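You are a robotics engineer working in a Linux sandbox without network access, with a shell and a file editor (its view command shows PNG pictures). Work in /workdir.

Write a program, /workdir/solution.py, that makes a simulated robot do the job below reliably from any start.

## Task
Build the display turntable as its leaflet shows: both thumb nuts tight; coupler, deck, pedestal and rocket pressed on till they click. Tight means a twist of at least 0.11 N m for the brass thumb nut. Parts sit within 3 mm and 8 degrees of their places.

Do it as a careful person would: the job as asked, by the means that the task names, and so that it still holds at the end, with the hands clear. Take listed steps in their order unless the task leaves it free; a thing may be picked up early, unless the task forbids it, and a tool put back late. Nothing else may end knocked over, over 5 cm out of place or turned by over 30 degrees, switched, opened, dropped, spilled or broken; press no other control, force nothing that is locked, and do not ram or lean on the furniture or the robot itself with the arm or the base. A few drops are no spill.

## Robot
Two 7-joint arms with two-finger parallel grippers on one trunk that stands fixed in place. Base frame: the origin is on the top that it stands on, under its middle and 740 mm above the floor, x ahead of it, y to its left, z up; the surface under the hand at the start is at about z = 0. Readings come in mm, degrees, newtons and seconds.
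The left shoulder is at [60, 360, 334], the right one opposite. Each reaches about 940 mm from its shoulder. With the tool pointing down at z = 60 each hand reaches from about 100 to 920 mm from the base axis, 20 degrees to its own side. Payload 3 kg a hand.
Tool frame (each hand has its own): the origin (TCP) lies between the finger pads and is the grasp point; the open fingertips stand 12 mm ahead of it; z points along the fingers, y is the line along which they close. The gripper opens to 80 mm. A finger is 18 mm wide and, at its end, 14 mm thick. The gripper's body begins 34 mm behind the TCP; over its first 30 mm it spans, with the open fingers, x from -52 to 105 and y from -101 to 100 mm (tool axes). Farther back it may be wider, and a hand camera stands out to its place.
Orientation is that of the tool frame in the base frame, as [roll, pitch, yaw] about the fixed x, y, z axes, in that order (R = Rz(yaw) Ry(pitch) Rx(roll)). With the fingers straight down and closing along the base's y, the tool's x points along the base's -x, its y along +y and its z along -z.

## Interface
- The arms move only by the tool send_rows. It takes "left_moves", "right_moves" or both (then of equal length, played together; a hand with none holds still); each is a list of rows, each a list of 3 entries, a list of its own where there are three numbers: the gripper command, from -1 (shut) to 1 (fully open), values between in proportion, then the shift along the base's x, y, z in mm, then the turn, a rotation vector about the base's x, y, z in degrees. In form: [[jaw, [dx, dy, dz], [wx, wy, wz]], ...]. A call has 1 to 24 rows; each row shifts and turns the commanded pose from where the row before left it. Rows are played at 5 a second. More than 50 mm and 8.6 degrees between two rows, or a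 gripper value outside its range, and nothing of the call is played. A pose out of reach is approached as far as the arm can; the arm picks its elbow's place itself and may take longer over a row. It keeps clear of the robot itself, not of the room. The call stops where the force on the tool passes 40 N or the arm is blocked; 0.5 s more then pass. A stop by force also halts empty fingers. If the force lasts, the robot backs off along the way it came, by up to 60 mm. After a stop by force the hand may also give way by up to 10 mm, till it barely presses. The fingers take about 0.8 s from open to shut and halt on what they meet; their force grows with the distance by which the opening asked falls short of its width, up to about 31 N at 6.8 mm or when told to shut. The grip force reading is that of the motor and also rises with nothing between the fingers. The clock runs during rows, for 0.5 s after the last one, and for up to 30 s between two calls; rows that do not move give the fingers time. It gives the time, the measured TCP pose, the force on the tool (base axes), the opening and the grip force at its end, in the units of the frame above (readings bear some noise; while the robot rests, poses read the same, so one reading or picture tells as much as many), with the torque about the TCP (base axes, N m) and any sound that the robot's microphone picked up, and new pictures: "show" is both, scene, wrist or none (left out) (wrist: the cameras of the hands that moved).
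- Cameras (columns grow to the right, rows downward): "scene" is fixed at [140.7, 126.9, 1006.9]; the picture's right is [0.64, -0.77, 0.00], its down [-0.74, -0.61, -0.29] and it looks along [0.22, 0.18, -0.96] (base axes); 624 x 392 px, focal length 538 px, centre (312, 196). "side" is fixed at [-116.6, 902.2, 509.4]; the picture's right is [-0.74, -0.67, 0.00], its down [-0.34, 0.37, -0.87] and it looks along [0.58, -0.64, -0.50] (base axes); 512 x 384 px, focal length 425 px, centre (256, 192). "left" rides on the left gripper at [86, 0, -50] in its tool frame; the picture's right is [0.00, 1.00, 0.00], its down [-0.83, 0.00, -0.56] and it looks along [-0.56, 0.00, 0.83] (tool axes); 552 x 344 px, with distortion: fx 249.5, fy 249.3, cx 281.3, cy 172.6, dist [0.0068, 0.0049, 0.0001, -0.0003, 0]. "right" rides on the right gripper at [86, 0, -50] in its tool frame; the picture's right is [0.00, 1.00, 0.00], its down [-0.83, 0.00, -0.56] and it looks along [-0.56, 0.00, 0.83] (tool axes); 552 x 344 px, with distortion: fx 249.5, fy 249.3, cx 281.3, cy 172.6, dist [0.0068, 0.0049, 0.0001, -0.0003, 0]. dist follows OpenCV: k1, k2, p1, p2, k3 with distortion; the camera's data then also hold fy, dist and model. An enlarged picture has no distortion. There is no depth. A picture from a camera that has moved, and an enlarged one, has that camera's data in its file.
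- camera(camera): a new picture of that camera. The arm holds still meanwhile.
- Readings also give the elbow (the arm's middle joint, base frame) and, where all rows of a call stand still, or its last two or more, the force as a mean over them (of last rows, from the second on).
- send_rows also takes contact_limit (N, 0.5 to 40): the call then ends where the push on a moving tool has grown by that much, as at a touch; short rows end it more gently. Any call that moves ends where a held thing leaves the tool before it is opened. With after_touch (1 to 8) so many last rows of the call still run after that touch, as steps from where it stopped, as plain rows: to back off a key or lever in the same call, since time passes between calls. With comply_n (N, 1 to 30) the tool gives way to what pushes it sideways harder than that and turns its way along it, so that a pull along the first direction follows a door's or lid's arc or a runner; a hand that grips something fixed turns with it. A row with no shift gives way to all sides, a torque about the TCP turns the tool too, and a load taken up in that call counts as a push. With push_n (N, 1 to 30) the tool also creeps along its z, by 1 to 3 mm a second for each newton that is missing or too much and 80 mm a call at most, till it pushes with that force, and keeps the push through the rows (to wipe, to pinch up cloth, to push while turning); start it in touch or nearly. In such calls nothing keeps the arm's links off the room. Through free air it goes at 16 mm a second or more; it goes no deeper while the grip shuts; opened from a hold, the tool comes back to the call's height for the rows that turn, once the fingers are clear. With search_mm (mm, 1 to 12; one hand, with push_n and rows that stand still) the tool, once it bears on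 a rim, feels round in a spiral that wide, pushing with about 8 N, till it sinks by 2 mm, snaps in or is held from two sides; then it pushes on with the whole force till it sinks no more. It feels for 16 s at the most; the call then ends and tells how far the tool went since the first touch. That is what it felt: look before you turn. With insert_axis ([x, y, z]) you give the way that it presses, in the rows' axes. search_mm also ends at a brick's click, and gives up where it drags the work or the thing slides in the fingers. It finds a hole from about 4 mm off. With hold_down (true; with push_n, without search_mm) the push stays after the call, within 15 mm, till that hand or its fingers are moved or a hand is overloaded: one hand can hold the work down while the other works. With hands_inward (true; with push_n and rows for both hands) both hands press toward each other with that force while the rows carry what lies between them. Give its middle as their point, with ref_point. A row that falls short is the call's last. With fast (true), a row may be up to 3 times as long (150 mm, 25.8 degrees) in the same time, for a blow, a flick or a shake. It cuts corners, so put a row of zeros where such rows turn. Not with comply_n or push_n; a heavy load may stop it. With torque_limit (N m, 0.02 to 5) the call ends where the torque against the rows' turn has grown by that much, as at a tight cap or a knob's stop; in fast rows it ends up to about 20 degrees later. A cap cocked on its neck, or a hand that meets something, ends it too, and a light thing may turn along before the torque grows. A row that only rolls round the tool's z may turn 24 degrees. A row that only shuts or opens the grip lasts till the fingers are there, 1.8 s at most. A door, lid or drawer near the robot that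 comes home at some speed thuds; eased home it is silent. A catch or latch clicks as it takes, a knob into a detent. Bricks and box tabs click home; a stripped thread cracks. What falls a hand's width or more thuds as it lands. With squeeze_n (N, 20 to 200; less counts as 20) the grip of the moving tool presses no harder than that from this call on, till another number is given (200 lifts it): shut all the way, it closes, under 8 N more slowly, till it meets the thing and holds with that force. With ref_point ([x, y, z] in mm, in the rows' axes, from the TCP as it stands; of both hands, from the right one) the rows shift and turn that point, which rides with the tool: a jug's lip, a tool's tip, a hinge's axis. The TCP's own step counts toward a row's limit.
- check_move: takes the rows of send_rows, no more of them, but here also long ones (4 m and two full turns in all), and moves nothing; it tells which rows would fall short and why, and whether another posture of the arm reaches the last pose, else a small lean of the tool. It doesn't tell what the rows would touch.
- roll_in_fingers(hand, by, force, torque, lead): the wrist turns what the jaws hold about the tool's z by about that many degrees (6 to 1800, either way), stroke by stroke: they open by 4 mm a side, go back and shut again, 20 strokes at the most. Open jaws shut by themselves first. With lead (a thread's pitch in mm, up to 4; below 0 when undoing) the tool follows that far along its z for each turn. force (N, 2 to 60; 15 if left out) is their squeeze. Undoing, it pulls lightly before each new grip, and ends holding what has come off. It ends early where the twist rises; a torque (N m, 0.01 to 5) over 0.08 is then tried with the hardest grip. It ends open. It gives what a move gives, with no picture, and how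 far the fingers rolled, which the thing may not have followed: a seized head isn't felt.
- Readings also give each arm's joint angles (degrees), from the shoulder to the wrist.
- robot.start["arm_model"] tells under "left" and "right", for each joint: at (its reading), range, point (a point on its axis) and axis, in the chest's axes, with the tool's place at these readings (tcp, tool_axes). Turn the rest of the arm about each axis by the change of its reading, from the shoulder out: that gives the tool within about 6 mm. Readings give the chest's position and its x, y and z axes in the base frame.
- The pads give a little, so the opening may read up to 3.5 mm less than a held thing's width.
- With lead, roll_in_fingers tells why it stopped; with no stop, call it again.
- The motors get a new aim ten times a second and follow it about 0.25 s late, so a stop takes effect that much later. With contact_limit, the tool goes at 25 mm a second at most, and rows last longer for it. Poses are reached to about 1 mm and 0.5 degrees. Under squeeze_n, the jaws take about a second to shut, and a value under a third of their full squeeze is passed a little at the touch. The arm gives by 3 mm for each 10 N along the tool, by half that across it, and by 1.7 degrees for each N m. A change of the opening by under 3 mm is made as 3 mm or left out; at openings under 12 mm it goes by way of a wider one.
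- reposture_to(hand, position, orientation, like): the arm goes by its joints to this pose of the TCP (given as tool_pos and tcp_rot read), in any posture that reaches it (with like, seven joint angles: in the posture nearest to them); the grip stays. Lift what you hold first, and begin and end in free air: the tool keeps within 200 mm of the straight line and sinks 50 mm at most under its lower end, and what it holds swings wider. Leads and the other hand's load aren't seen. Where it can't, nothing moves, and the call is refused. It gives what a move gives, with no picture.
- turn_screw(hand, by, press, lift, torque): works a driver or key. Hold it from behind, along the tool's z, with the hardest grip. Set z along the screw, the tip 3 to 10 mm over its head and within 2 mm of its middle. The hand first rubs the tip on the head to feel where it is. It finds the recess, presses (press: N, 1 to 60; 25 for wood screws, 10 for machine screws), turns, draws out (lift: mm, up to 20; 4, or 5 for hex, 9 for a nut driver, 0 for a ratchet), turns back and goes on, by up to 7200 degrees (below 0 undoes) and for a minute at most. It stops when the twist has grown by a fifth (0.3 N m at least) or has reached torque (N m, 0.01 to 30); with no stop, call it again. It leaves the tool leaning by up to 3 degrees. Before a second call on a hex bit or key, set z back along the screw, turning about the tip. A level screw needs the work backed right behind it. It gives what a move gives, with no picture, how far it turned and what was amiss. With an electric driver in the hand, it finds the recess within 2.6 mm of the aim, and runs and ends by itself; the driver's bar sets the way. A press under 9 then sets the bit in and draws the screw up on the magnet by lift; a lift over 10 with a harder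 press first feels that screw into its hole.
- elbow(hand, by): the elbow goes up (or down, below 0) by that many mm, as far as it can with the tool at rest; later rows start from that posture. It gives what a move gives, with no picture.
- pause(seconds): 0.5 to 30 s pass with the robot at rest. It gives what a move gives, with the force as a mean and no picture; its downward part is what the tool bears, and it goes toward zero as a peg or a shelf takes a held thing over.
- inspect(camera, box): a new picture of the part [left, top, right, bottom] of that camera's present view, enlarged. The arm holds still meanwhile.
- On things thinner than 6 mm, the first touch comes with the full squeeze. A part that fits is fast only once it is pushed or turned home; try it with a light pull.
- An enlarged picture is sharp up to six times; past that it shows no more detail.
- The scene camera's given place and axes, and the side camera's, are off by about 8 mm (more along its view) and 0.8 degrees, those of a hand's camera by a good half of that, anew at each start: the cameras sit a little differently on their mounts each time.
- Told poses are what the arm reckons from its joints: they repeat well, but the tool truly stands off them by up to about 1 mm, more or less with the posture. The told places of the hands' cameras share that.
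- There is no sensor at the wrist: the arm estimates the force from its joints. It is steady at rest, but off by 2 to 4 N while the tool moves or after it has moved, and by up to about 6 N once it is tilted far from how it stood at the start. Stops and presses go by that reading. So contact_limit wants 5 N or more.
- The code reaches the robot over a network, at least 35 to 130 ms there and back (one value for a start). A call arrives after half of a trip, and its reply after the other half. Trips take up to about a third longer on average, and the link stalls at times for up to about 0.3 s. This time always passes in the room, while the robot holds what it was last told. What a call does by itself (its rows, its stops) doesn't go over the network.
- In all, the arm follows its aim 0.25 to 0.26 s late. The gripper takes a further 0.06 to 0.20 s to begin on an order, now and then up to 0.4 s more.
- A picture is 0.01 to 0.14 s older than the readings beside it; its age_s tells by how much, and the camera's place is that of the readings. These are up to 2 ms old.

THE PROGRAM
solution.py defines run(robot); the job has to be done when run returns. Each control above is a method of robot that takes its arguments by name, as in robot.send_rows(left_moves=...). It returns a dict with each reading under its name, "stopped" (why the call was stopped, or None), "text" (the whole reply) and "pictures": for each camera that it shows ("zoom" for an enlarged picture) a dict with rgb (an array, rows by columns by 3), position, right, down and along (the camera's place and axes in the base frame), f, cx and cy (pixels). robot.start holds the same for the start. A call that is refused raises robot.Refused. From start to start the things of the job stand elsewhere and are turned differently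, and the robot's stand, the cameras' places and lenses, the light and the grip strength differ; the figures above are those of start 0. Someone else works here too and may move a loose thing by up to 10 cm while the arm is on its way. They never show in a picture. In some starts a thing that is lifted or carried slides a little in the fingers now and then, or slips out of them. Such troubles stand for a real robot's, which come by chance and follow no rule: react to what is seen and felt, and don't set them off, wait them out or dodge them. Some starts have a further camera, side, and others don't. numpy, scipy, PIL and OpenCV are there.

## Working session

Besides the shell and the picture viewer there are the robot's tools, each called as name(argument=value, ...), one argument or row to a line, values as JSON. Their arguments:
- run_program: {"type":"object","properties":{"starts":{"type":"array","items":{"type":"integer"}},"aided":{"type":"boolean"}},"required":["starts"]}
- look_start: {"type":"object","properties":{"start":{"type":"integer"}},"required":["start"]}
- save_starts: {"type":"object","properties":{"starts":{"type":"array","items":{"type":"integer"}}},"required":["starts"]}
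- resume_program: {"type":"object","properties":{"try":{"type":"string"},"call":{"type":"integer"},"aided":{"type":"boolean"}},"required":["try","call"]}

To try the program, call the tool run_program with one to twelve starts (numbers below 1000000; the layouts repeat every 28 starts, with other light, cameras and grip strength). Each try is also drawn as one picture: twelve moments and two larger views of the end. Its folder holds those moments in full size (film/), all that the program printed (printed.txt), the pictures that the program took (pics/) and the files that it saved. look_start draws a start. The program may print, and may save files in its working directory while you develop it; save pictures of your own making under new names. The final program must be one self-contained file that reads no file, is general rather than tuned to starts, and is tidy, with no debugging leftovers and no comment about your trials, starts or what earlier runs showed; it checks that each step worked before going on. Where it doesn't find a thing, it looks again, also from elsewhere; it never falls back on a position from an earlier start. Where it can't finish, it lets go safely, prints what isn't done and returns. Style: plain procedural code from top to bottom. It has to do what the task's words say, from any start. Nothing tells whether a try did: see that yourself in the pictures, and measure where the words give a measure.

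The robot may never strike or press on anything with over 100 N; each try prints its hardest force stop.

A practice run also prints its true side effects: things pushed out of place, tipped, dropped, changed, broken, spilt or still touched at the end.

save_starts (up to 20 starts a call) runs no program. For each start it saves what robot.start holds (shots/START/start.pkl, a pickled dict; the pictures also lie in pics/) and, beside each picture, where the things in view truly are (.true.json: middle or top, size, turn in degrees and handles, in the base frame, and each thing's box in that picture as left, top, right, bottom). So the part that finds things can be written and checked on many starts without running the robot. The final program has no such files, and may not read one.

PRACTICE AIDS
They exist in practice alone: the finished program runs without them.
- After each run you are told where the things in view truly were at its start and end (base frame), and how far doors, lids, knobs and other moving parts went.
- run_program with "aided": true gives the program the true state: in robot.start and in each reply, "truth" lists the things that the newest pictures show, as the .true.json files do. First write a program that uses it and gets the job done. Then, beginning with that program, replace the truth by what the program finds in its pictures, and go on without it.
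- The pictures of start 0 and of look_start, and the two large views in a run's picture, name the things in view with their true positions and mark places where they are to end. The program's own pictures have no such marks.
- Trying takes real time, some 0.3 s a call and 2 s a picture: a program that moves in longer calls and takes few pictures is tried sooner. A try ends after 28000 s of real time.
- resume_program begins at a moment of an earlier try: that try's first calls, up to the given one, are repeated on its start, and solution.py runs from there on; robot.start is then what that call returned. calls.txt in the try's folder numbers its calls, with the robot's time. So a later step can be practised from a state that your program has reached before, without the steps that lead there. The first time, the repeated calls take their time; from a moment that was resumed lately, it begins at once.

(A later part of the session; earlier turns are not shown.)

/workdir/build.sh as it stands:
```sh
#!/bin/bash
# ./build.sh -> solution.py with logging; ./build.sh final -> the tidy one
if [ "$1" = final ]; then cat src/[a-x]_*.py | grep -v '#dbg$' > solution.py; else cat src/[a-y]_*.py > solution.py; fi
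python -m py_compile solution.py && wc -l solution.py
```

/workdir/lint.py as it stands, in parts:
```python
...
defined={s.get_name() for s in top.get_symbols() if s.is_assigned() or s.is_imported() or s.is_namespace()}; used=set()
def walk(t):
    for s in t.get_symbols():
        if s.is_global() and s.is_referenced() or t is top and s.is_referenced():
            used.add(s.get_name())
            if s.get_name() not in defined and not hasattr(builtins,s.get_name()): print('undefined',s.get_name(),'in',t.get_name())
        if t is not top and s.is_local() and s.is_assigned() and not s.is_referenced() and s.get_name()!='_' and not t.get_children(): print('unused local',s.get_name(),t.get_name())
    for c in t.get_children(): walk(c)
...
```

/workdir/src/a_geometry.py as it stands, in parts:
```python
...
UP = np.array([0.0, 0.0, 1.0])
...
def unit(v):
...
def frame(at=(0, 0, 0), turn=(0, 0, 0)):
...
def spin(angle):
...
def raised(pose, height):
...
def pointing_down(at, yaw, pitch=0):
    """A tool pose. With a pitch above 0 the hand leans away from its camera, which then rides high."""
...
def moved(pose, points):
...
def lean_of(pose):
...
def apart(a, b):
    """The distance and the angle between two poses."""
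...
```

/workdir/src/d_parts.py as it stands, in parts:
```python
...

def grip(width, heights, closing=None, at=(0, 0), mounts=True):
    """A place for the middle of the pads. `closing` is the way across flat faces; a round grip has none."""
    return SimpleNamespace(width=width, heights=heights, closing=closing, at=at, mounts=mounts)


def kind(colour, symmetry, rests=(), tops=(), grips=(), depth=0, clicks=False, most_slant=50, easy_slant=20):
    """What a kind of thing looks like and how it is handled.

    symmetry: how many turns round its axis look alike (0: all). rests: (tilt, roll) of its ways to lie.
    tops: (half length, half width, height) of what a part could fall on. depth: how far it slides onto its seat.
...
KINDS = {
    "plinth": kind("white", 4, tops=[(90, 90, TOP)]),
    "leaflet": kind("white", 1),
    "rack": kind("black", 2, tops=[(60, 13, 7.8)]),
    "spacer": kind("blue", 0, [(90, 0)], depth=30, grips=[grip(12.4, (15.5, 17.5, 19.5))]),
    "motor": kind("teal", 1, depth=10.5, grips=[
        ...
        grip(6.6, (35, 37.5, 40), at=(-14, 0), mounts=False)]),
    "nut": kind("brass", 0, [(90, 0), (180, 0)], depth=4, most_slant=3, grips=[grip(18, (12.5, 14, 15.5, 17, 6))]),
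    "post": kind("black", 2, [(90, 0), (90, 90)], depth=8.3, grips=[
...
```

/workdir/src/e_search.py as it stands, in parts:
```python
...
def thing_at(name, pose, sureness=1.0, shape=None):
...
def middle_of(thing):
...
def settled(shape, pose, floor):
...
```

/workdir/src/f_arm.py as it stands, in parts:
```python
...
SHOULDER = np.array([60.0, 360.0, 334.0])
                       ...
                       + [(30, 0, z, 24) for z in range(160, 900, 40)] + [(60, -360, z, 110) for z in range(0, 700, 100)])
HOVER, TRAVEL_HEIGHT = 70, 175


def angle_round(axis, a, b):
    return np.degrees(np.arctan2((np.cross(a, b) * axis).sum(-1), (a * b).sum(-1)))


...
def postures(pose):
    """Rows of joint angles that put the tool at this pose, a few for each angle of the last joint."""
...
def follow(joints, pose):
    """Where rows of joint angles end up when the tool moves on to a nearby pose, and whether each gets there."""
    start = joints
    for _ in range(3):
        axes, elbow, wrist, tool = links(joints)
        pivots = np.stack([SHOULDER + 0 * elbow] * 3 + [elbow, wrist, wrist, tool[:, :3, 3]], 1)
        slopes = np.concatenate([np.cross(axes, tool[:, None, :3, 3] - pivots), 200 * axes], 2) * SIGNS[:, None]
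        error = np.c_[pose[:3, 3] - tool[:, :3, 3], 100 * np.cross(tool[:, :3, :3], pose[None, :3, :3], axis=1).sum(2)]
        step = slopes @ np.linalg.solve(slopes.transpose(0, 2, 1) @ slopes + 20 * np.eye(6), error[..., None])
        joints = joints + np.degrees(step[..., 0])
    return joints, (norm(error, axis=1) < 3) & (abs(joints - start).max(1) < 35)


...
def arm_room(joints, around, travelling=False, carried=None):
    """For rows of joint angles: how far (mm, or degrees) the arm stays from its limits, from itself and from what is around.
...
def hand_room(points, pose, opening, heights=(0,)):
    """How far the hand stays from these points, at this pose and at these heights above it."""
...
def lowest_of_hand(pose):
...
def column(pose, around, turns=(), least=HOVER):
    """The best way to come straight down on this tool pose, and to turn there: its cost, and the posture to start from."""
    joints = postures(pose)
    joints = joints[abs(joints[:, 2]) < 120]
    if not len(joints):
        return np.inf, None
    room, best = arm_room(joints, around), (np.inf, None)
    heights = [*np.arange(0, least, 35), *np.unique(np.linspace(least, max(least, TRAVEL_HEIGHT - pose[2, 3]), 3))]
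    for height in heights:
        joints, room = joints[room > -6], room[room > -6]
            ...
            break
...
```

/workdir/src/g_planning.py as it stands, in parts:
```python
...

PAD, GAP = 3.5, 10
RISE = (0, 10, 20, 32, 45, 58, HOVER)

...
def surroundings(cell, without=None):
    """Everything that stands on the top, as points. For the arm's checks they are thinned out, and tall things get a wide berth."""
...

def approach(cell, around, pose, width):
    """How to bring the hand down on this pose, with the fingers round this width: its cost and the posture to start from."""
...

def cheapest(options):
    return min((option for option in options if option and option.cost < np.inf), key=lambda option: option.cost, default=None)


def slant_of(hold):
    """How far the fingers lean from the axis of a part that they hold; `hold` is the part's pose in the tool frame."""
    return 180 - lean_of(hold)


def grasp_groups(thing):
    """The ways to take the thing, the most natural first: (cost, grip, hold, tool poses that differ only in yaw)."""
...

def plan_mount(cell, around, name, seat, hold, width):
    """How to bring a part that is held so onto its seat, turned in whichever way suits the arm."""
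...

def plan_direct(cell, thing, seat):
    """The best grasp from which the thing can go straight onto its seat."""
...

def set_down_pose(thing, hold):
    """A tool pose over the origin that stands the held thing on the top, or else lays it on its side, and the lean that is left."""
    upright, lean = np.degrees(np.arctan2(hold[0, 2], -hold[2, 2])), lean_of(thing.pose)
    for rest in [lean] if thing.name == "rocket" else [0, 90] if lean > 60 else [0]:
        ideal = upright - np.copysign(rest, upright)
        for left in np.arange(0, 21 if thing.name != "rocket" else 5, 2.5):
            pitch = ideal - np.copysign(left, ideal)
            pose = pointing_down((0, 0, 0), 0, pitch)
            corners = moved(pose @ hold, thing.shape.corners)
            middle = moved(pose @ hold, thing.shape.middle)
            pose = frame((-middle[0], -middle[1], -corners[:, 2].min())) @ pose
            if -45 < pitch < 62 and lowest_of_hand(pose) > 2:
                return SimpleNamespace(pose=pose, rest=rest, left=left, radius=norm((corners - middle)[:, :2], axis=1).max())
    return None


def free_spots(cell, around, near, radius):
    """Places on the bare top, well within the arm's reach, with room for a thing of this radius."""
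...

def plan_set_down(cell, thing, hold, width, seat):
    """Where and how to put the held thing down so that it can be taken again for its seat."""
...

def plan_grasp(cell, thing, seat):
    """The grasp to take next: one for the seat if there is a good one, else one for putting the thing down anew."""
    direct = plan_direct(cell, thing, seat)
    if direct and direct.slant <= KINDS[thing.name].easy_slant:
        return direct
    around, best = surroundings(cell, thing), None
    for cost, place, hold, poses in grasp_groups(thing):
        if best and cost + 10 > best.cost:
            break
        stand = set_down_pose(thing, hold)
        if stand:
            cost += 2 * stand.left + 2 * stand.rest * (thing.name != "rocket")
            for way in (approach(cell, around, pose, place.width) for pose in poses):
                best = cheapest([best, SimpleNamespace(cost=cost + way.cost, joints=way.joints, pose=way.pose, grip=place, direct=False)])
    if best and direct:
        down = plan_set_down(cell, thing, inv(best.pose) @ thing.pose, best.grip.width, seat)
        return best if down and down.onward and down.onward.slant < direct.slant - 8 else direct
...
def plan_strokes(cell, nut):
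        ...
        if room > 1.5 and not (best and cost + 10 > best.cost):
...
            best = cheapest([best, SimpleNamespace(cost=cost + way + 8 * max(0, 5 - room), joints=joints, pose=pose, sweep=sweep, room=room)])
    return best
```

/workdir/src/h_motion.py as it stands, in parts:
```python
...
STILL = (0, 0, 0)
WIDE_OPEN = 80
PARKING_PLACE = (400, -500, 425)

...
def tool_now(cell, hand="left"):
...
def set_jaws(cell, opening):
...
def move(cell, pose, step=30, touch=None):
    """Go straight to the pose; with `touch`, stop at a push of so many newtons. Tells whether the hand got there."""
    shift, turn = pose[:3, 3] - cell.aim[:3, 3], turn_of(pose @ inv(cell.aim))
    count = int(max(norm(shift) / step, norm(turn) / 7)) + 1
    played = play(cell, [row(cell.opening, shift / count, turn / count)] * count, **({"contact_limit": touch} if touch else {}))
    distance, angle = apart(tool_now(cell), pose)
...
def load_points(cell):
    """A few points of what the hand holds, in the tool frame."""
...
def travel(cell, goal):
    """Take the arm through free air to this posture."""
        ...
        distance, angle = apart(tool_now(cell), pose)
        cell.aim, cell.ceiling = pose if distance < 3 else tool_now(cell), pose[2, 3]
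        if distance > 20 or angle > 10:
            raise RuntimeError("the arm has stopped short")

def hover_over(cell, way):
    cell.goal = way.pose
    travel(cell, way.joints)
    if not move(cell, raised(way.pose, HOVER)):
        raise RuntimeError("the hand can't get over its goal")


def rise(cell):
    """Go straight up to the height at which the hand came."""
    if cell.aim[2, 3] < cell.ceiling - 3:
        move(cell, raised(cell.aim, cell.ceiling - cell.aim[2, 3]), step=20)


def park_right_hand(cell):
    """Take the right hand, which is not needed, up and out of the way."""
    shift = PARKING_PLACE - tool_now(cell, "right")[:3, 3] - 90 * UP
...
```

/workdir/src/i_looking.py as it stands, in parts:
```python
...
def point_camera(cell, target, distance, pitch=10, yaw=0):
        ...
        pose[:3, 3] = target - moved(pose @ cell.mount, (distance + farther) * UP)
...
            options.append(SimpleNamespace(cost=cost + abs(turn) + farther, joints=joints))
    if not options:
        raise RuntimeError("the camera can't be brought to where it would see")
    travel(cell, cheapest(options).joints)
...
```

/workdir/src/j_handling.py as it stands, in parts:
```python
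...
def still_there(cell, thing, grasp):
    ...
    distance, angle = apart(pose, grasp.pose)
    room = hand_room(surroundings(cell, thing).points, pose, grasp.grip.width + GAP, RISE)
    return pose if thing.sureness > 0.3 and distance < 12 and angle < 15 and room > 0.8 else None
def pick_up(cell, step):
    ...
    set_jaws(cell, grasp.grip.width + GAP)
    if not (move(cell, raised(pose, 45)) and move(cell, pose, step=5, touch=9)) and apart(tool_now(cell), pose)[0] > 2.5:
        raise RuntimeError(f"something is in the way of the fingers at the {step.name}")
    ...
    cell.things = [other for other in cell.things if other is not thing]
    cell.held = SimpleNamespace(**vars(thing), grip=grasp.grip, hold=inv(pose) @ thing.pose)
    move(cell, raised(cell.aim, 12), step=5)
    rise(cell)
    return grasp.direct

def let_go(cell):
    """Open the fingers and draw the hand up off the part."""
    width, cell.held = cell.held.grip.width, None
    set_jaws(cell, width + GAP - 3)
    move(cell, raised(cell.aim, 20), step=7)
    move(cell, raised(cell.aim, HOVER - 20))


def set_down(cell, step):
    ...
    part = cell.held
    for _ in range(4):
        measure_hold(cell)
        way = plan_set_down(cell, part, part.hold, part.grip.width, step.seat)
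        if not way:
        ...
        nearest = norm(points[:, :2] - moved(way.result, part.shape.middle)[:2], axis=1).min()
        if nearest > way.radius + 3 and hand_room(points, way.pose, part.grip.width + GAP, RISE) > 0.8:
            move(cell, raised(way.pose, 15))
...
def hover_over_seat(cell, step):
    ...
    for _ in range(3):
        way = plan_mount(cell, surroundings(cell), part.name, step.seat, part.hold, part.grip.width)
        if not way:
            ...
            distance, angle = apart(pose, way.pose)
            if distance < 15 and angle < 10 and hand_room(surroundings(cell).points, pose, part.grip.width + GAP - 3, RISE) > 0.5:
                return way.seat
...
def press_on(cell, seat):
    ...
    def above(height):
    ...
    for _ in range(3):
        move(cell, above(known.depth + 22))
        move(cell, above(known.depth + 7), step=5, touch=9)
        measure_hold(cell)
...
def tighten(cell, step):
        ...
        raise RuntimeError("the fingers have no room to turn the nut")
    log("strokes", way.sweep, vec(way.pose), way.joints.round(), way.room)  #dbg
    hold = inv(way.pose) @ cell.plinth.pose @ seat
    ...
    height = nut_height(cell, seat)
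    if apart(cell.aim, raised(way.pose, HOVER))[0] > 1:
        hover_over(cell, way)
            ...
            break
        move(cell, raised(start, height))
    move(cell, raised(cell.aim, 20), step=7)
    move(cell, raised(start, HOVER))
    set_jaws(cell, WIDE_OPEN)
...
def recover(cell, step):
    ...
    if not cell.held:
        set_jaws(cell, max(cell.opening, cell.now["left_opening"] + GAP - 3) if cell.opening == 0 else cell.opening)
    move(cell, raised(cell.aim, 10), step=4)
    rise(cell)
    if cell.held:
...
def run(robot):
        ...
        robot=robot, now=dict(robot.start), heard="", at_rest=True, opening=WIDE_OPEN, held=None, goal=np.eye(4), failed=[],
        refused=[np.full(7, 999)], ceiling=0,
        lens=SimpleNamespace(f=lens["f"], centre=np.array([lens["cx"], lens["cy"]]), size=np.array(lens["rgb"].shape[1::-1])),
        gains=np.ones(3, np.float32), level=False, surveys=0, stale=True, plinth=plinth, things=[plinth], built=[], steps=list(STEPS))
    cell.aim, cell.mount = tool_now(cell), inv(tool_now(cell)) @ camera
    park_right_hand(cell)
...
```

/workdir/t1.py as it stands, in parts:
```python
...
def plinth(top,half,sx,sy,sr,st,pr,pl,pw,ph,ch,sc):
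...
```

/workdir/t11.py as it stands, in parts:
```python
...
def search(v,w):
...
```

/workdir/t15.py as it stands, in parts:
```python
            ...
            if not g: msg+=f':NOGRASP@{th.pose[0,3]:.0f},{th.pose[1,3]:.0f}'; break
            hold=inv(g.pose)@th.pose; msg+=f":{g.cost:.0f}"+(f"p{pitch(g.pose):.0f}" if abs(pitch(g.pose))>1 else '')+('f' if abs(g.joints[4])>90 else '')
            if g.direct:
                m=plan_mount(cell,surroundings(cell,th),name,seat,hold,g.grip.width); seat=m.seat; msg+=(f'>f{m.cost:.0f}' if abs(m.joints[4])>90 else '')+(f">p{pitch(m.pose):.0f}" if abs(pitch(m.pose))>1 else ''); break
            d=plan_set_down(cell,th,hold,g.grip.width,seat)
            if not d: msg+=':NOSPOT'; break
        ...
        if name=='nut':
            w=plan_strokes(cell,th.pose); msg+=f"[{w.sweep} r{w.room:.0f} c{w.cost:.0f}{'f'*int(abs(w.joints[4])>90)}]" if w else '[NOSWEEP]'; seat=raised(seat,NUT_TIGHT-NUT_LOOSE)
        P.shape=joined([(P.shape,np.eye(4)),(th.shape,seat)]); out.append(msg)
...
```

```bash
cd /workdir && export OMP_NUM_THREADS=1 OPENBLAS_NUM_THREADS=1 && cp -r src src_bak1 && cat > ed.py <<'EOF'
def sub(f,a,b,n=1):
    s=open(f).read(); assert s.count(a)>=1,(f,a); open(f,'w').write(s.replace(a,b) if n==0 else s.replace(a,b,n))
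def redef(f,name,new):
    "replace a top-level def"
    import re
    s=open(f).read(); m=re.search(r'^def '+name+r'\(.*?(?=^\S|\Z)',s[s.index('def '+name+'('):].replace('def '+name+'(','def '+name+'(',1),re.S|re.M)
    i=s.index('def '+name+'('); m=re.search(r'\n\n\n(?=\S)',s[i:]); j=i+m.start() if m else len(s.rstrip('\n'))
    open(f,'w').write(s[:i]+new.strip('\n')+s[j:] if new.strip() else s[:i].rstrip('\n')+s[j:])
EOF
python - <<'EOF'
from ed import *
f='src/f_arm.py'
sub(f,'HOVER, TRAVEL_HEIGHT = 70, 175','LOW_HOVER, HOVER, LOW_TRAVEL, TRAVEL = 45, 70, 105, 175')
redef(f,'column','''
def walk(joints, room, poses, around):
    """Follow these tool poses from rows of joint angles; yields each pose with the rows that get there and their least room."""
    for pose in poses:
        joints, reached = follow(joints, pose)
        room = np.where(reached, np.minimum(room, arm_room(joints, around)), -np.inf)
        yield pose, joints, room


def way_down(pose, around, turns=(), least=LOW_HOVER):
    """The best way to come down on this tool pose and to turn there: the posture to start from, the place to hover, the cost."""
    joints = postures(pose)
    room = np.where(abs(joints[:, 2]) < 120, arm_room(joints, around), -np.inf) if len(joints) else np.zeros(0)
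    joints, room, options = joints[room > CRAMPED], room[room > CRAMPED], []
    if not len(joints):
        return None
    for _, _, room in walk(joints, room, [pose @ spin(turn) for turn in turns], around):
        pass
    least, most = max(least, LOW_TRAVEL - pose[2, 3]), max(least, TRAVEL - pose[2, 3])
    *_, (low, joints, room) = walk(joints, room, [raised(pose, share * least) for share in (0.5, 1)], around)
    outward = unit((pose[:3, 3] - SHOULDER) * (1 - UP))
    for detour, step in ((0, (most - least) / 3 * UP), (12, 35 * outward + 20 * UP)):
        if room.max() > CRAMPED and not any(option.cost < 50 for option in options):
            for entry, start, left in walk(joints, room, [frame(k * step) @ low for k in range(4)], around):
                left = np.minimum(left, arm_room(start, around, travelling=True))
                cost = (0.15 * abs(start[:, 2]) + 0.03 * abs(start - around.joints).sum(1) + 0.15 * max(0, TRAVEL - entry[2, 3])
                        + np.maximum(0, 15 - left) + 4 * np.maximum(0, 3 - left) + np.where(left > CRAMPED, detour, np.inf))
                if detour and hand_room(around.points, entry, WIDE_OPEN) < 10:
                    break
                hover = raised(pose, min(HOVER, (low if detour else entry)[2, 3] - pose[2, 3]))
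                options.append(SimpleNamespace(cost=cost.min(), joints=start[cost.argmin()], pose=pose, hover=hover))
    return cheapest(options)
''')
sub(f,'''def angle_round(''','''def cheapest(options):
    return min((option for option in options if option and option.cost < np.inf), key=lambda option: option.cost, default=None)


def changed(record, **fields):
    return SimpleNamespace(**{**vars(record), **fields})


def angle_round(''')
sub(f,'= 45, 70, 105, 175','= 45, 70, 105, 175\nWIDE_OPEN, CRAMPED = 80, -6')
sub('src/h_motion.py','WIDE_OPEN = 80\n','')

f='src/d_parts.py'
redef(f,'grip','''
def grip(width, heights, closing=None, at=(0, 0), mounts=True):
    """A place for the middle of the pads. `closing` is the way across flat faces; a round grip has none."""
    return SimpleNamespace(width=width, heights=heights, closing=closing, at=at, mounts=mounts)


def end_grips(length):
    return [grip(length, (length / 2,), (0, 0, side), mounts=False) for side in (1, -1)]
''')
sub(f,'grips=[grip(12.4, (15.5, 17.5, 19.5))]','grips=[grip(12.4, (15.5, 17.5, 19.5)), *end_grips(19.5)]')
sub(f,'grips=[grip(18, (12.5, 14, 15.5, 17, 6))]','grips=[grip(18, (12.5, 14, 15.5, 17, 7.5)), *end_grips(12.7)]')

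f='src/g_planning.py'
sub(f,'''PAD, GAP = 3.5, 10
''','''PAD = 3.5
# How the open fingers stand round a grip: their gap, how far they stay short of it, and how far aside. All but the first are for
# tight places; from aside, one finger shoves the part to the middle.
STANCES = [SimpleNamespace(gap=gap, short=short, aside=aside)
           for gap, short, aside in ((9, 0, 0), (5, 0, 0), (6, 4, 0), (6, 7, 0), (6, 0, 12), (6, 0, -12), (6, 0, 23), (6, 0, -23))]
''')
redef(f,'cheapest','')
redef(f,'approach','''
def approach(cell, around, pose, opening):
    """How to bring the hand down on this pose with the fingers so far open, or None."""
    key = (pose * [20, 20, 20, 2] + 0.001).round().astype(int).tobytes(), opening
    if key not in around.known:
        room = hand_room(around.points, pose, opening, RISE)
        way = around.known[key] = way_down(pose, around) if room > 1.5 else None
        if way:
            failures = sum(distance < 12 and angle < 12 for distance, angle in (apart(pose, other) for other in cell.failed))
            way.cost += max(0, 12 - room) + 4 * max(0, 4 - room) + 80 * failures
    return around.known[key]
''')
redef(f,'grasp_groups','''
def grasp_groups(thing, stance):
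    """The ways to take the thing, the most natural first: (cost, grip, hold, tool poses that differ only in yaw)."""
    lean, axis, groups = lean_of(thing.pose), thing.pose[:3, 2], []
    for number, place in enumerate(KINDS[thing.name].grips):
        place = changed(place, opening=place.width + stance.gap + 2 * abs(stance.aside), release=place.width + 7, aside=stance.aside)
        if place.closing:
            ways = [[thing.pose[:3, :3] @ place.closing]]
        elif abs(axis[2]) > 0.99:
            ways = [[(thing.pose @ spin(turn))[:3, 1] for turn in range(0, 360, 15 if stance is STANCES[0] else 9)]]
        else:
            ways = [[np.cross(UP, axis)], [np.cross(axis, UP)]]
        lifts = (0, 2, 4) if 45 < lean < 135 else (0,)
        for each, (rank, height), lift, pitch in product(ways, enumerate(place.heights), lifts, range(-45, 61, 5)):
            if abs(unit(each[0])[2]) < 0.15 and place.opening <= WIDE_OPEN and (abs(pitch) >= 30 or not stance.short):
                cost = abs(pitch) + 4 * rank + 2 * lift + (0 if place.mounts else 5) + number
                groups.append((cost, place, moved(thing.pose, (*place.at, height)) + lift * UP, pitch, each))
    own = moved(thing.pose, thing.shape.skin)
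    for cost, place, middle, pitch, ways in sorted(groups, key=lambda group: group[0]):
        in_hand = frame((stance.short * np.sign(pitch), 0, 0), (0, 180 + pitch, 0)) @ frame((0, 0, -PAD))
        poses = [frame(middle, (0, 0, np.degrees(np.arctan2(-x, y)))) @ in_hand for x, y, _ in ways]
        hold = inv(poses[0]) @ thing.pose
        # The pads' grooves would twist a round part that leans only a little from them.
        grooved = not place.closing and 3 < min(slant_of(hold), 180 - slant_of(hold)) < 28
        if not grooved and lowest_of_hand(poses[0]) > 1.8 and hand_room(own, poses[0], place.width + 2.5) > 0.6 * (len(poses) == 1) - 0.01:
            poses = [pose @ frame((0, stance.aside, 0)) for pose in poses if hand_room(own, pose, place.width + 2.5) > 0.6]
            if poses:
                yield cost, place, hold, poses


def hold_at(pose, place, thing):
    """The thing's pose in the tool frame once the fingers have shut on it from this tool pose."""
    return frame((0, place.aside, 0)) @ inv(pose) @ thing.pose
'''.replace(" and hand_room(own, poses[0], place.width + 2.5) > 0.6 * (len(poses) == 1) - 0.01",""))
redef(f,'plan_mount','''
def plan_mount(cell, around, name, seat, hold, opening):
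    """How to bring a part that is held so onto its seat, turned in whichever way suits the arm."""
    seats = [seat @ spin(turn) for turn in np.arange(0, 360, 360 / (KINDS[name].symmetry or 24))]
    ways = [(approach(cell, around, cell.plinth.pose @ seat @ inv(hold), opening), seat) for seat in seats]
    return cheapest(changed(way, seat=seat) for way, seat in ways if way)
''')
redef(f,'plan_direct','''
def plan_direct(cell, thing, seat, stance=STANCES[0]):
    """The best grasp from which the thing can go straight onto its seat."""
    around, best = surroundings(cell, thing), None
    for cost, place, hold, poses in grasp_groups(thing, stance):
        if best and 2 * cost + 25 > best.cost:
            break
        for pose in poses if place.mounts and slant_of(hold) <= KINDS[thing.name].most_slant else ():
            way = approach(cell, around, pose, place.opening)
            onward = way and plan_mount(cell, around, thing.name, seat, hold_at(pose, place, thing), place.release)
            if onward:
                best = cheapest([best, changed(way, cost=2 * cost + way.cost + onward.cost, grip=place, slant=slant_of(hold), direct=True)])
    return best
''')
redef(f,'set_down_pose','''
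def set_down_pose(thing, hold):
    """A tool pose over the origin that stands the held thing up, or else lays it on its side, or else puts it back as it lay."""
    upright, tool = np.degrees(np.arctan2(hold[0, 2], -hold[2, 2])), thing.pose @ inv(hold)
    rests = [] if thing.name == "rocket" or abs(hold[1, 2]) > 0.3 else [0, 90] if lean_of(thing.pose) > 135 else [0]
    ideals = [(upright - np.copysign(rest, upright), rest) for rest in rests]
    options = [(ideal - np.copysign(left, ideal), rest, 2 * (left + rest)) for ideal, rest in ideals for left in np.arange(0, 21, 2.5)]
    for pitch, rest, cost in options + [(np.degrees(np.arctan2(tool[2, 0], -tool[2, 2])), lean_of(thing.pose), 250 * bool(rests))]:
        pose = pointing_down((0, 0, 0), 0, pitch)
        corners, middle = moved(pose @ hold, thing.shape.corners), moved(pose @ hold, thing.shape.middle)
        pose = frame((-middle[0], -middle[1], -corners[:, 2].min())) @ pose
        if -46 < pitch < 62 and lowest_of_hand(pose) > 1.5:
            return SimpleNamespace(pose=pose, rest=rest, cost=cost, radius=norm((corners - middle)[:, :2], axis=1).max())
    return None
''')
redef(f,'plan_set_down','''
def plan_set_down(cell, thing, hold, opening, seat):
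    """Where and how to put the held thing down so that it can be taken again for its seat."""
    around, stand, options = surroundings(cell, thing), set_down_pose(thing, hold), []
    others = [other for other in cell.things if other is not thing]
    for spot in free_spots(cell, around, middle_of(thing), stand.radius) if stand else ():
        ways = filter(None, (approach(cell, around, frame(spot, (0, 0, yaw)) @ stand.pose, opening) for yaw in range(0, 360, 24)))
        for way in sorted(ways, key=lambda way: way.cost)[:15 if stand.rest > 45 else 3 if KINDS[thing.name].symmetry else 1]:
            pose = way.pose @ hold
            if stand.rest < 10:
                pose = settled(thing.shape, frame(pose[:3, 3], (0, 0, np.degrees(np.arctan2(pose[1, 0], pose[0, 0])))), 0)
            onward = plan_direct(changed(cell, things=others), thing_at(thing.name, pose), seat)
            options.append(changed(way, result=pose, radius=stand.radius, onward=onward))
            if onward or stand.rest > 45 and thing.name != "rocket":
                return options[-1]
    return options[0] if options else None


def plan_shift(cell, thing, stance):
    """The best grasp for putting the thing down anew."""
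    around, best = surroundings(cell, thing), None
    for cost, place, hold, poses in grasp_groups(thing, stance):
        if best and cost + 10 > best.cost:
            break
        stand = set_down_pose(thing, hold)
        for way in filter(None, (approach(cell, around, pose, place.opening) for pose in poses)) if stand else ():
            best = cheapest([best, changed(way, cost=cost + stand.cost + way.cost, grip=place, direct=False)])
    return best
''')
redef(f,'plan_grasp','''
def plan_grasp(cell, thing, seat):
    """The grasp to take next: one for the seat if there is a good one, else one for putting the thing down anew."""
    direct = plan_direct(cell, thing, seat)
    if direct and direct.slant <= KINDS[thing.name].easy_slant:
        return direct
    best = None
    for rank, stance in enumerate(STANCES):
        if not best or best.cost > 130 + 10 * rank:
            shift = plan_shift(cell, thing, stance)
            best = cheapest([best, shift and changed(shift, cost=shift.cost + 10 * rank)])
    if best and direct:
        down = plan_set_down(cell, thing, hold_at(best.pose, best.grip, thing), best.grip.release, seat)
        return best if down and down.onward and down.onward.slant < direct.slant - 8 else direct
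    return best or direct
''')
sub(f,'''            way, joints = column(pose, around, range(24, sweep + 1, 24))
            best = cheapest([best, SimpleNamespace(cost=cost + way + 8 * max(0, 5 - room), joints=joints, pose=pose, sweep=sweep, room=room)])''',
'''            way = way_down(pose, around, range(24, sweep + 1, 24))
            best = cheapest([best, way and changed(way, cost=cost + way.cost + 8 * max(0, 5 - room), sweep=sweep)])''')

f='src/h_motion.py'
sub(f,'''        cell.aim, cell.ceiling = pose if distance < 3 else tool_now(cell), pose[2, 3]
''','''        cell.aim = cell.entry = cell.hover = pose if distance < 3 else tool_now(cell)
''')
redef(f,'hover_over','''
def hover_over(cell, way):
    cell.goal = way.pose
    travel(cell, way.joints)
    cell.hover = way.hover
    if not move(cell, way.hover):
        raise RuntimeError("the hand can't get over its goal")


def lift(cell):
    """Go straight up, slowly at first, to the height at which the hand hovered."""
    for height, step in ((min(cell.aim[2, 3] + 16, cell.hover[2, 3]), 6), (cell.hover[2, 3], 20)):
        if height > cell.aim[2, 3] + 2:
            move(cell, raised(cell.aim, height - cell.aim[2, 3]), step)
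''')
redef(f,'rise','''
def leave(cell):
    """Go up and out the way the hand came."""
    lift(cell)
    move(cell, cell.entry, step=20)
''')
sub(f,'''    count = int(max(norm(shift) / step, norm(turn) / 7)) + 1
''','''    if norm(shift) < 0.01 and norm(turn) < 0.01:
        return True
    count = int(max(norm(shift) / step, norm(turn) / 7)) + 1
''')
f='src/i_looking.py'
sub(f,'''        cost, joints = column(pose, around, least=0)
        if cost < np.inf and arm_room(joints[None], around, True, load_points(cell))[0] > -3:
            options.append(SimpleNamespace(cost=cost + abs(turn) + farther, joints=joints))''',
'''        joints = postures(pose)
        if len(joints):
            cost = posture_cost(joints, arm_room(joints, around, True, load_points(cell)), around)
            options.append(SimpleNamespace(cost=cost.min() + abs(turn) + farther, joints=joints[cost.argmin()]))''')
sub(f,'    if not options:\n','    if not cheapest(options):\n')
sub(f,'rise(cell)','leave(cell)',0)
f='src/f_arm.py'
sub(f,'''                left = np.minimum(left, arm_room(start, around, travelling=True))
                cost = (0.15 * abs(start[:, 2]) + 0.03 * abs(start - around.joints).sum(1) + 0.15 * max(0, TRAVEL - entry[2, 3])
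                        + np.maximum(0, 15 - left) + 4 * np.maximum(0, 3 - left) + np.where(left > CRAMPED, detour, np.inf))
''','''                cost = posture_cost(start, np.minimum(left, arm_room(start, around, travelling=True)), around)
                cost += detour + 0.15 * max(0, TRAVEL - entry[2, 3])
''')
sub(f,'def walk(','''def posture_cost(joints, room, around):
    return (0.15 * abs(joints[:, 2]) + 0.03 * abs(joints - around.joints).sum(1) + np.maximum(0, 15 - room)
            + 4 * np.maximum(0, 3 - room) + np.where(room > CRAMPED, 0, np.inf))


def walk(''')
f='src/j_handling.py'
sub(f,'rise(cell)','leave(cell)',0)
sub(f,'grasp.grip.width + GAP','grasp.grip.opening',0)
sub(f,'move(cell, raised(pose, 45)) and','move(cell, raised(pose, 40)) and')
sub(f,'''hold=inv(pose) @ thing.pose)
    move(cell, raised(cell.aim, 12), step=5)
''','''hold=hold_at(pose, grasp.grip, thing))
''')
redef(f,'let_go','''
def let_go(cell):
    """Open the fingers and draw the hand up off the part."""
    opening, cell.held = cell.held.grip.release, None
    set_jaws(cell, opening)
    lift(cell)
''')
sub(f,'part.hold, part.grip.width, step.seat)','part.hold, part.grip.release, step.seat)')
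sub(f,'part.hold, part.grip.width)','part.hold, part.grip.release)')
sub(f,'part.grip.width + GAP - 3','part.grip.release'); sub(f,'part.grip.width + GAP','part.grip.release')
sub(f,'        move(cell, above(known.depth + 22))\n','        move(cell, above(min(known.depth + 22, gap())))\n')
sub(f,', way.joints.round(), way.room)',', way.joints.round())')
sub(f,'apart(cell.aim, raised(way.pose, HOVER))','apart(cell.aim, way.hover)')
sub(f,'''    move(cell, raised(cell.aim, 20), step=7)
    move(cell, raised(start, HOVER))
''','''    move(cell, raised(start, height))
    lift(cell)
''')
sub(f,'cell.now["left_opening"] + GAP - 3','cell.now["left_opening"] + 7')
sub(f,"    move(cell, raised(cell.aim, 10), step=4)\n","")
sub(f,"refused=[np.full(7, 999)], ceiling=0,","refused=[np.full(7, 999)],")
sub(f,"cell.aim, cell.mount = tool_now(cell), inv(tool_now(cell)) @ camera","cell.aim = cell.entry = cell.hover = tool_now(cell)\n    cell.mount = inv(cell.aim) @ camera")
sub('t15.py','hold=inv(g.pose)@th.pose;','hold=hold_at(g.pose,g.grip,th); msg+=(f"<{g.grip.opening-g.grip.width:.0f},{g.grip.aside}>" if abs(g.grip.opening-g.grip.width-9)>.1 else "");')
sub('t15.py','g.grip.width,seat','g.grip.release,seat'); sub('t15.py','hold,g.grip.width)','hold,g.grip.release)'); sub('t15.py',' r{w.room:.0f}',''); sub('t15.py','range(3)','range(4)')
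EOF
./build.sh && python lint.py; grep -n "GAP\|column(" src/*.py; (timeout 500 python t15.py 0 2 14 10 > o1.txt 2>&1 &) ; timeout 500 python t15.py 5 15 20 3 > o2.txt 2>&1; sleep 20; cat o1.txt o2.txt
```

```text
1593 solution.py
unused local k make_shape
unused local normals make_shape
unused local i make_shape
unused local normal make_shape
unused local half finger_boxes
unused local features read_colours
unused local total read_colours
unused local upright set_down_pose
unused local side finger_marks
unused local m true_of
unused: ['NUT_LOOSE', '_os', 'run']
long lines: 14
0 119s r289 spa:34 spa:47>f44 mot:94p-5f>f46>p-5 nut:34[96 c92] nut:79>f46[96 c109f] pos:24 pos:40p-5>p-5 pos:47>f44 pos:88>f56 cou:67p50(S p50 l0):89 dec:57 ped:77 roc:6(S p-0 l95):92p35>p-60
2 172s r224 spa:63>f44 spa:112p30>p30 mot:92p-10f>f28>p-10 nut:60>f45[96 c110f] nut:50>f47[72 c138f] pos:48>f44 pos:57p10>f27>p10 pos:81p10>f52>p10 pos:101p-5>f62>p-5 cou:79p60(S p60 l0):54>f49 dec:42p30(S p30 l0):90>f59 ped:75>f67 roc:93p35>p-60
14 75s r335 spa:14 spa:36 mot:86p-10f>p-10 nut:17[96 c75] nut:59p-20(S p-20 l90):36p10(S p10 l90):20(S p-0 l90):15(S p-0 l90)[96 c94] pos:58f pos:38p5>p5 pos:170p-10f>p-10 pos:61p5>p5 cou:63p40(S p40 l0):72 dec:32 ped:39 roc:123p40f>p-62
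5 117s r332 spa:99p30(S p30 l0):51 spa:48 mot:80p10f>p10 nut:99f[120 c74] nut:36[120 c93] pos:55p10f>p10 pos:48p5>p5 pos:48>f43 pos:59p5>p5 cou:75p55(S p55 l0):34 dec:48 ped:40 roc:105p45>p-57
15 158s r302 spa:49>f44 spa:29 mot:84p5f>p5 nut<30,-12>:198p35(S p35 l0):58>f54[96 c118f] nut:38[96 c89] pos:55>f51 pos:52>f44 pos:39p5>p5 pos:47 cou:78p55(S p55 l0):51 dec:54 ped:46p30(S p30 l0):60 roc:141p40>p-62
20 67s r326 spa:17 spa:43 mot:71p5f>p5 nut:41p5(S p5 l90):16(S p-0 l90):16(S p-0 l90):16(S p-0 l90)[96 c77] nut:38[96 c107] pos:72p-10>p-10 pos:27 pos:48>f44 pos:41 cou:79p60(S p60 l0):31 dec:48 ped:46 roc:107p45>p-57
3 108s r296 spa:42p30(S p30 l0):33 spa:61>f44 mot:164p-15f>f32>p-15 nut:33[96 c91] nut:53>f48[96 c116f] pos:54 pos:34 pos:119p-10f>f23>p-10 pos:85>f56 cou:86f dec:64 ped:58 roc<30,12>:90p-15(S p-15 l102):104p45>p-57
```

```bash
cd /workdir && python - <<'EOF'
from ed import *
sub('src/g_planning.py','250 * bool(rests)','250 * (thing.name != "rocket")')
EOF
./build.sh; cat o1.txt | tail -1 | cut -c1-400; (OMP_NUM_THREADS=1 OPENBLAS_NUM_THREADS=1 nohup python t15.py 1 22 23 10 20 14 9 11 > o1.txt 2>&1 &)
```

```text
1593 solution.py
10 124s r338 spa:17 spa:34 mot:75p45(S p45 l0):83f nut:84f[120 c70] nut:33[120 c94] pos:14 pos:58p5f>p5 pos:57p5>f37>p5 pos:78p10f>p10 cou:72p50(S p50 l0):62 dec:28 ped:52 roc<52,23>:102p-5(S p-5 l102):106p45>p-57
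```

run_program(
  starts=[63,69,84,86],
  aided=true,
)

```text
start 63: the program ran to its end; ended at 2427 s after 1278 calls; force stops 0; side effects: none; picture: runs/035_start63/film.png
truly, at the start (base frame, mm): square turntable plinth middle [290.0, 120.0, 28.0], turned -90.0 degrees; teal gear motor middle [245.0, 264.0, 18.0], turned -90.0 degrees; nylon spacer middle [418.0, 269.0, 10.0], turned 96.0 degrees; nylon spacer middle [440.0, 327.0, 10.0], turned 126.0 degrees; roller post middle [389.0, 294.0, 21.0], turned -90.0 degrees; roller post middle [451.0, 113.0, 21.0], turned 23.0 degrees; roller post middle [386.0, 411.0, 21.0], turned -13.0 degrees; roller post middle [407.0, 102.0, 21.0], turned -153.0 degrees; brass thumb nut middle [439.0, 179.0, 7.0], turned 12.0 degrees; brass thumb nut middle [427.0, -30.0, 7.0], turned -96.0 degrees; cross coupler middle [212.0, 365.0, 13.0], turned -50.0 degrees; round card deck middle [267.0, -112.0, 10.0], turned -101.0 degrees; round pedestal middle [429.0, 41.0, 21.0], turned -141.0 degrees; model rocket middle [407.0, -155.0, 15.0], turned 95.0 degrees; turntable leaflet middle [584.0, 120.0, 133.0], turned -90.0 degrees; pin rack middle [340.0, 325.0, 7.0], turned -90.0 degrees
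truly, at the end (base frame, mm): square turntable plinth middle [290.0, 120.0, 28.0], turned -90.0 degrees; teal gear motor middle [245.0, 264.0, 18.0], turned -90.0 degrees; nylon spacer middle [259.0, 106.0, 37.0], turned 81.0 degrees; nylon spacer middle [322.0, 105.0, 37.0], turned 80.0 degrees; roller post middle [389.0, 294.0, 21.0], turned -90.0 degrees; roller post middle [451.0, 113.0, 21.0], turned 23.0 degrees; roller post middle [386.0, 411.0, 21.0], turned -13.0 degrees; roller post middle [407.0, 102.0, 21.0], turned -153.0 degrees; brass thumb nut middle [439.0, 179.0, 7.0], turned 12.0 degrees; brass thumb nut middle [427.0, -30.0, 7.0], turned -96.0 degrees; cross coupler middle [212.0, 365.0, 13.0], turned -50.0 degrees; round card deck middle [267.0, -112.0, 10.0], turned -101.0 degrees; round pedestal middle [429.0, 41.0, 21.0], turned -141.0 degrees; model rocket middle [407.0, -155.0, 15.0], turned 95.0 degrees; pin rack middle [340.0, 325.0, 7.0], turned -90.0 degrees; turntable leaflet middle [584.0, 120.0, 133.0], turned -90.0 degrees
Trouble: the motor is never where it was seen.
Trouble: the motor is never where it was seen.
Trouble: the motor is never where it was seen.
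Trouble: the motor is never where it was seen.
Trouble: the motor is never where it was seen.
Trouble: the motor is never where it was seen.
Trouble: the motor is never where it was seen.
Trouble: the motor is never where it was seen.
Not done: motor, nut, nut, nut, nut, nut, post, post, post, post, coupler, deck, pedestal, rocket

start 69: the program ran to its end; ended at 2404 s after 1294 calls; force stops 0; side effects: none; picture: runs/035_start69/film.png
truly, at the start (base frame, mm): square turntable plinth middle [340.0, 170.0, 28.0], turned -90.0 degrees; teal gear motor middle [312.0, 325.0, 18.0], turned -84.0 degrees; nylon spacer middle [267.0, 414.0, 10.0], turned -109.0 degrees; nylon spacer middle [431.0, 293.0, 10.0], turned -140.0 degrees; roller post middle [472.0, 366.0, 21.0], turned 95.0 degrees; roller post middle [477.0, 126.0, 21.0], turned -60.0 degrees; roller post middle [208.0, 234.0, 21.0], turned 71.0 degrees; roller post middle [233.0, 300.0, 21.0], turned -21.0 degrees; brass thumb nut middle [502.0, 237.0, 7.0], turned -53.0 degrees; brass thumb nut middle [503.0, 300.0, 7.0], turned -172.0 degrees; cross coupler middle [189.0, 464.0, 13.0], turned -153.0 degrees; round card deck middle [289.0, -38.0, 10.0], turned -97.0 degrees; round pedestal middle [483.0, 33.0, 21.0], turned -88.0 degrees; model rocket middle [470.0, -105.0, 15.0], turned 39.0 degrees; turntable leaflet middle [634.0, 170.0, 133.0], turned -90.0 degrees; pin rack middle [390.0, 375.0, 7.0], turned -90.0 degrees
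truly, at the end (base frame, mm): square turntable plinth middle [340.0, 170.0, 28.0], turned -90.0 degrees; teal gear motor middle [312.0, 325.0, 18.0], turned -84.0 degrees; nylon spacer middle [309.0, 156.0, 37.0], turned -78.0 degrees; nylon spacer middle [372.0, 156.0, 37.0], turned -170.0 degrees; roller post middle [472.0, 366.0, 21.0], turned 95.0 degrees; roller post middle [477.0, 126.0, 21.0], turned -60.0 degrees; roller post middle [208.0, 234.0, 21.0], turned 71.0 degrees; roller post middle [233.0, 300.0, 21.0], turned -21.0 degrees; brass thumb nut middle [502.0, 237.0, 7.0], turned -53.0 degrees; brass thumb nut middle [503.0, 300.0, 7.0], turned -172.0 degrees; cross coupler middle [189.0, 464.0, 13.0], turned -153.0 degrees; round card deck middle [289.0, -38.0, 10.0], turned -97.0 degrees; round pedestal middle [483.0, 33.0, 21.0], turned -88.0 degrees; model rocket middle [470.0, -105.0, 15.0], turned 39.0 degrees; pin rack middle [390.0, 375.0, 7.0], turned -90.0 degrees; turntable leaflet middle [634.0, 170.0, 133.0], turned -90.0 degrees
Trouble: the motor is never where it was seen.
Trouble: the motor is never where it was seen.
Trouble: the motor is never where it was seen.
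Trouble: the motor is never where it was seen.
Trouble: the motor is never where it was seen.
Trouble: the motor is never where it was seen.
Trouble: the motor is never where it was seen.
Trouble: the motor is never where it was seen.
Not done: motor, nut, nut, nut, nut, nut, post, post, post, post, coupler, deck, pedestal, rocket

start 84: the program ran to its end; ended at 528 s after 277 calls; force stops 0; side effects: tt spacer0 is still touched; picture: runs/035_start84/film.png
truly, at the start (base frame, mm): square turntable plinth middle [332.0, 261.0, 28.0], turned -92.0 degrees; teal gear motor middle [295.0, 414.0, 18.0], turned -90.0 degrees; nylon spacer middle [469.0, 552.0, 10.0], turned 31.0 degrees; nylon spacer middle [475.0, 485.0, 10.0], turned -8.0 degrees; roller post middle [450.0, 336.0, 21.0], turned 97.0 degrees; roller post middle [493.0, 404.0, 21.0], turned -63.0 degrees; roller post middle [517.0, 515.0, 21.0], turned 80.0 degrees; roller post middle [462.0, 281.0, 21.0], turned -166.0 degrees; brass thumb nut middle [448.0, 423.0, 7.0], turned -144.0 degrees; brass thumb nut middle [338.0, 487.0, 7.0], turned 136.0 degrees; cross coupler middle [150.0, 502.0, 13.0], turned 68.0 degrees; round card deck middle [353.0, 38.0, 10.0], turned -79.0 degrees; round pedestal middle [472.0, 229.0, 21.0], turned -166.0 degrees; model rocket middle [523.0, 0.0, 13.0], turned 60.0 degrees; pin rack middle [390.0, 475.0, 7.0], turned -90.0 degrees; turntable leaflet middle [634.0, 270.0, 133.0], turned -90.0 degrees
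truly, at the end (base frame, mm): square turntable plinth middle [332.0, 261.0, 28.0], turned -92.0 degrees; teal gear motor middle [295.0, 414.0, 18.0], turned -90.0 degrees; nylon spacer middle [456.0, 485.0, 165.0], turned -6.0 degrees; nylon spacer middle [363.0, 246.0, 37.0], turned -9.0 degrees; roller post middle [450.0, 336.0, 21.0], turned 97.0 degrees; roller post middle [493.0, 404.0, 21.0], turned -63.0 degrees; roller post middle [517.0, 515.0, 21.0], turned 80.0 degrees; roller post middle [462.0, 281.0, 21.0], turned -166.0 degrees; brass thumb nut middle [448.0, 423.0, 7.0], turned -144.0 degrees; brass thumb nut middle [338.0, 487.0, 7.0], turned 136.0 degrees; cross coupler middle [150.0, 502.0, 13.0], turned 68.0 degrees; round card deck middle [353.0, 38.0, 10.0], turned -79.0 degrees; round pedestal middle [472.0, 229.0, 21.0], turned -166.0 degrees; model rocket middle [523.0, 0.0, 13.0], turned 60.0 degrees; pin rack middle [390.0, 475.0, 7.0], turned -90.0 degrees; turntable leaflet middle [634.0, 270.0, 133.0], turned -90.0 degrees
Trouble: reposture_to was refused: it found no way there; nothing moved.
Trouble: reposture_to was refused: it found no way there; nothing moved.
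Trouble: reposture_to was refused: it found no way there; nothing moved.
Trouble: reposture_to was refused: it found no way there; nothing moved.
Trouble: reposture_to was refused: it found no way there; nothing moved.
Trouble: reposture_to was refused: it found no way there; nothing moved.
Trouble: reposture_to was refused: it found no way there; nothing moved.
Trouble: reposture_to was refused: it found no way there; nothing moved.
Not done: spacer, motor, nut, nut, nut, nut, nut, post, post, post, post, coupler, deck, pedestal, rocket

start 86: the program ran to its end; ended at 159 s after 148 calls; force stops 0; side effects: none; picture: runs/035_start86/film.png
truly, at the start (base frame, mm): square turntable plinth middle [279.0, 314.0, 28.0], turned -95.0 degrees; teal gear motor middle [245.0, 464.0, 18.0], turned -90.0 degrees; nylon spacer middle [411.0, 365.0, 10.0], turned 105.0 degrees; nylon spacer middle [425.0, 541.0, 10.0], turned 5.0 degrees; roller post middle [469.0, 560.0, 21.0], turned 65.0 degrees; roller post middle [410.0, 321.0, 21.0], turned 1.0 degrees; roller post middle [301.0, 595.0, 21.0], turned -88.0 degrees; roller post middle [463.0, 302.0, 21.0], turned -25.0 degrees; brass thumb nut middle [390.0, 449.0, 7.0], turned 155.0 degrees; brass thumb nut middle [447.0, 426.0, 7.0], turned 21.0 degrees; cross coupler middle [104.0, 487.0, 13.0], turned 44.0 degrees; round card deck middle [206.0, 89.0, 10.0], turned -93.0 degrees; round pedestal middle [422.0, 221.0, 21.0], turned -93.0 degrees; model rocket middle [429.0, 73.0, 13.0], turned -124.0 degrees; turntable leaflet middle [584.0, 320.0, 133.0], turned -90.0 degrees; pin rack middle [340.0, 525.0, 7.0], turned -90.0 degrees
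truly, at the end (base frame, mm): square turntable plinth middle [279.0, 314.0, 28.0], turned -95.0 degrees; teal gear motor middle [245.0, 464.0, 18.0], turned -90.0 degrees; nylon spacer middle [411.0, 365.0, 10.0], turned 105.0 degrees; nylon spacer middle [425.0, 541.0, 10.0], turned 5.0 degrees; roller post middle [469.0, 560.0, 21.0], turned 65.0 degrees; roller post middle [410.0, 321.0, 21.0], turned 1.0 degrees; roller post middle [301.0, 595.0, 21.0], turned -88.0 degrees; roller post middle [463.0, 302.0, 21.0], turned -25.0 degrees; brass thumb nut middle [390.0, 449.0, 7.0], turned 155.0 degrees; brass thumb nut middle [447.0, 426.0, 7.0], turned 21.0 degrees; cross coupler middle [104.0, 487.0, 13.0], turned 44.0 degrees; round card deck middle [206.0, 89.0, 10.0], turned -93.0 degrees; round pedestal middle [422.0, 221.0, 21.0], turned -93.0 degrees; model rocket middle [429.0, 73.0, 13.0], turned -124.0 degrees; wiring chart middle [584.0, -370.0, 133.0], turned -90.0 degrees; pin rack middle [340.0, 525.0, 7.0], turned -90.0 degrees
Trouble: the camera can't be brought to where it would see.
Trouble: the camera can't be brought to where it would see.
Trouble: the camera can't be brought to where it would see.
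Trouble: the camera can't be brought to where it would see.
Trouble: the camera can't be brought to where it would see.
Trouble: the camera can't be brought to where it would see.
Trouble: the camera can't be brought to where it would see.
Trouble: the camera can't be brought to where it would see.
Not done: spacer, spacer, motor, nut, nut, nut, nut, nut, post, post, post, post, coupler, deck, pedestal, rocket
```

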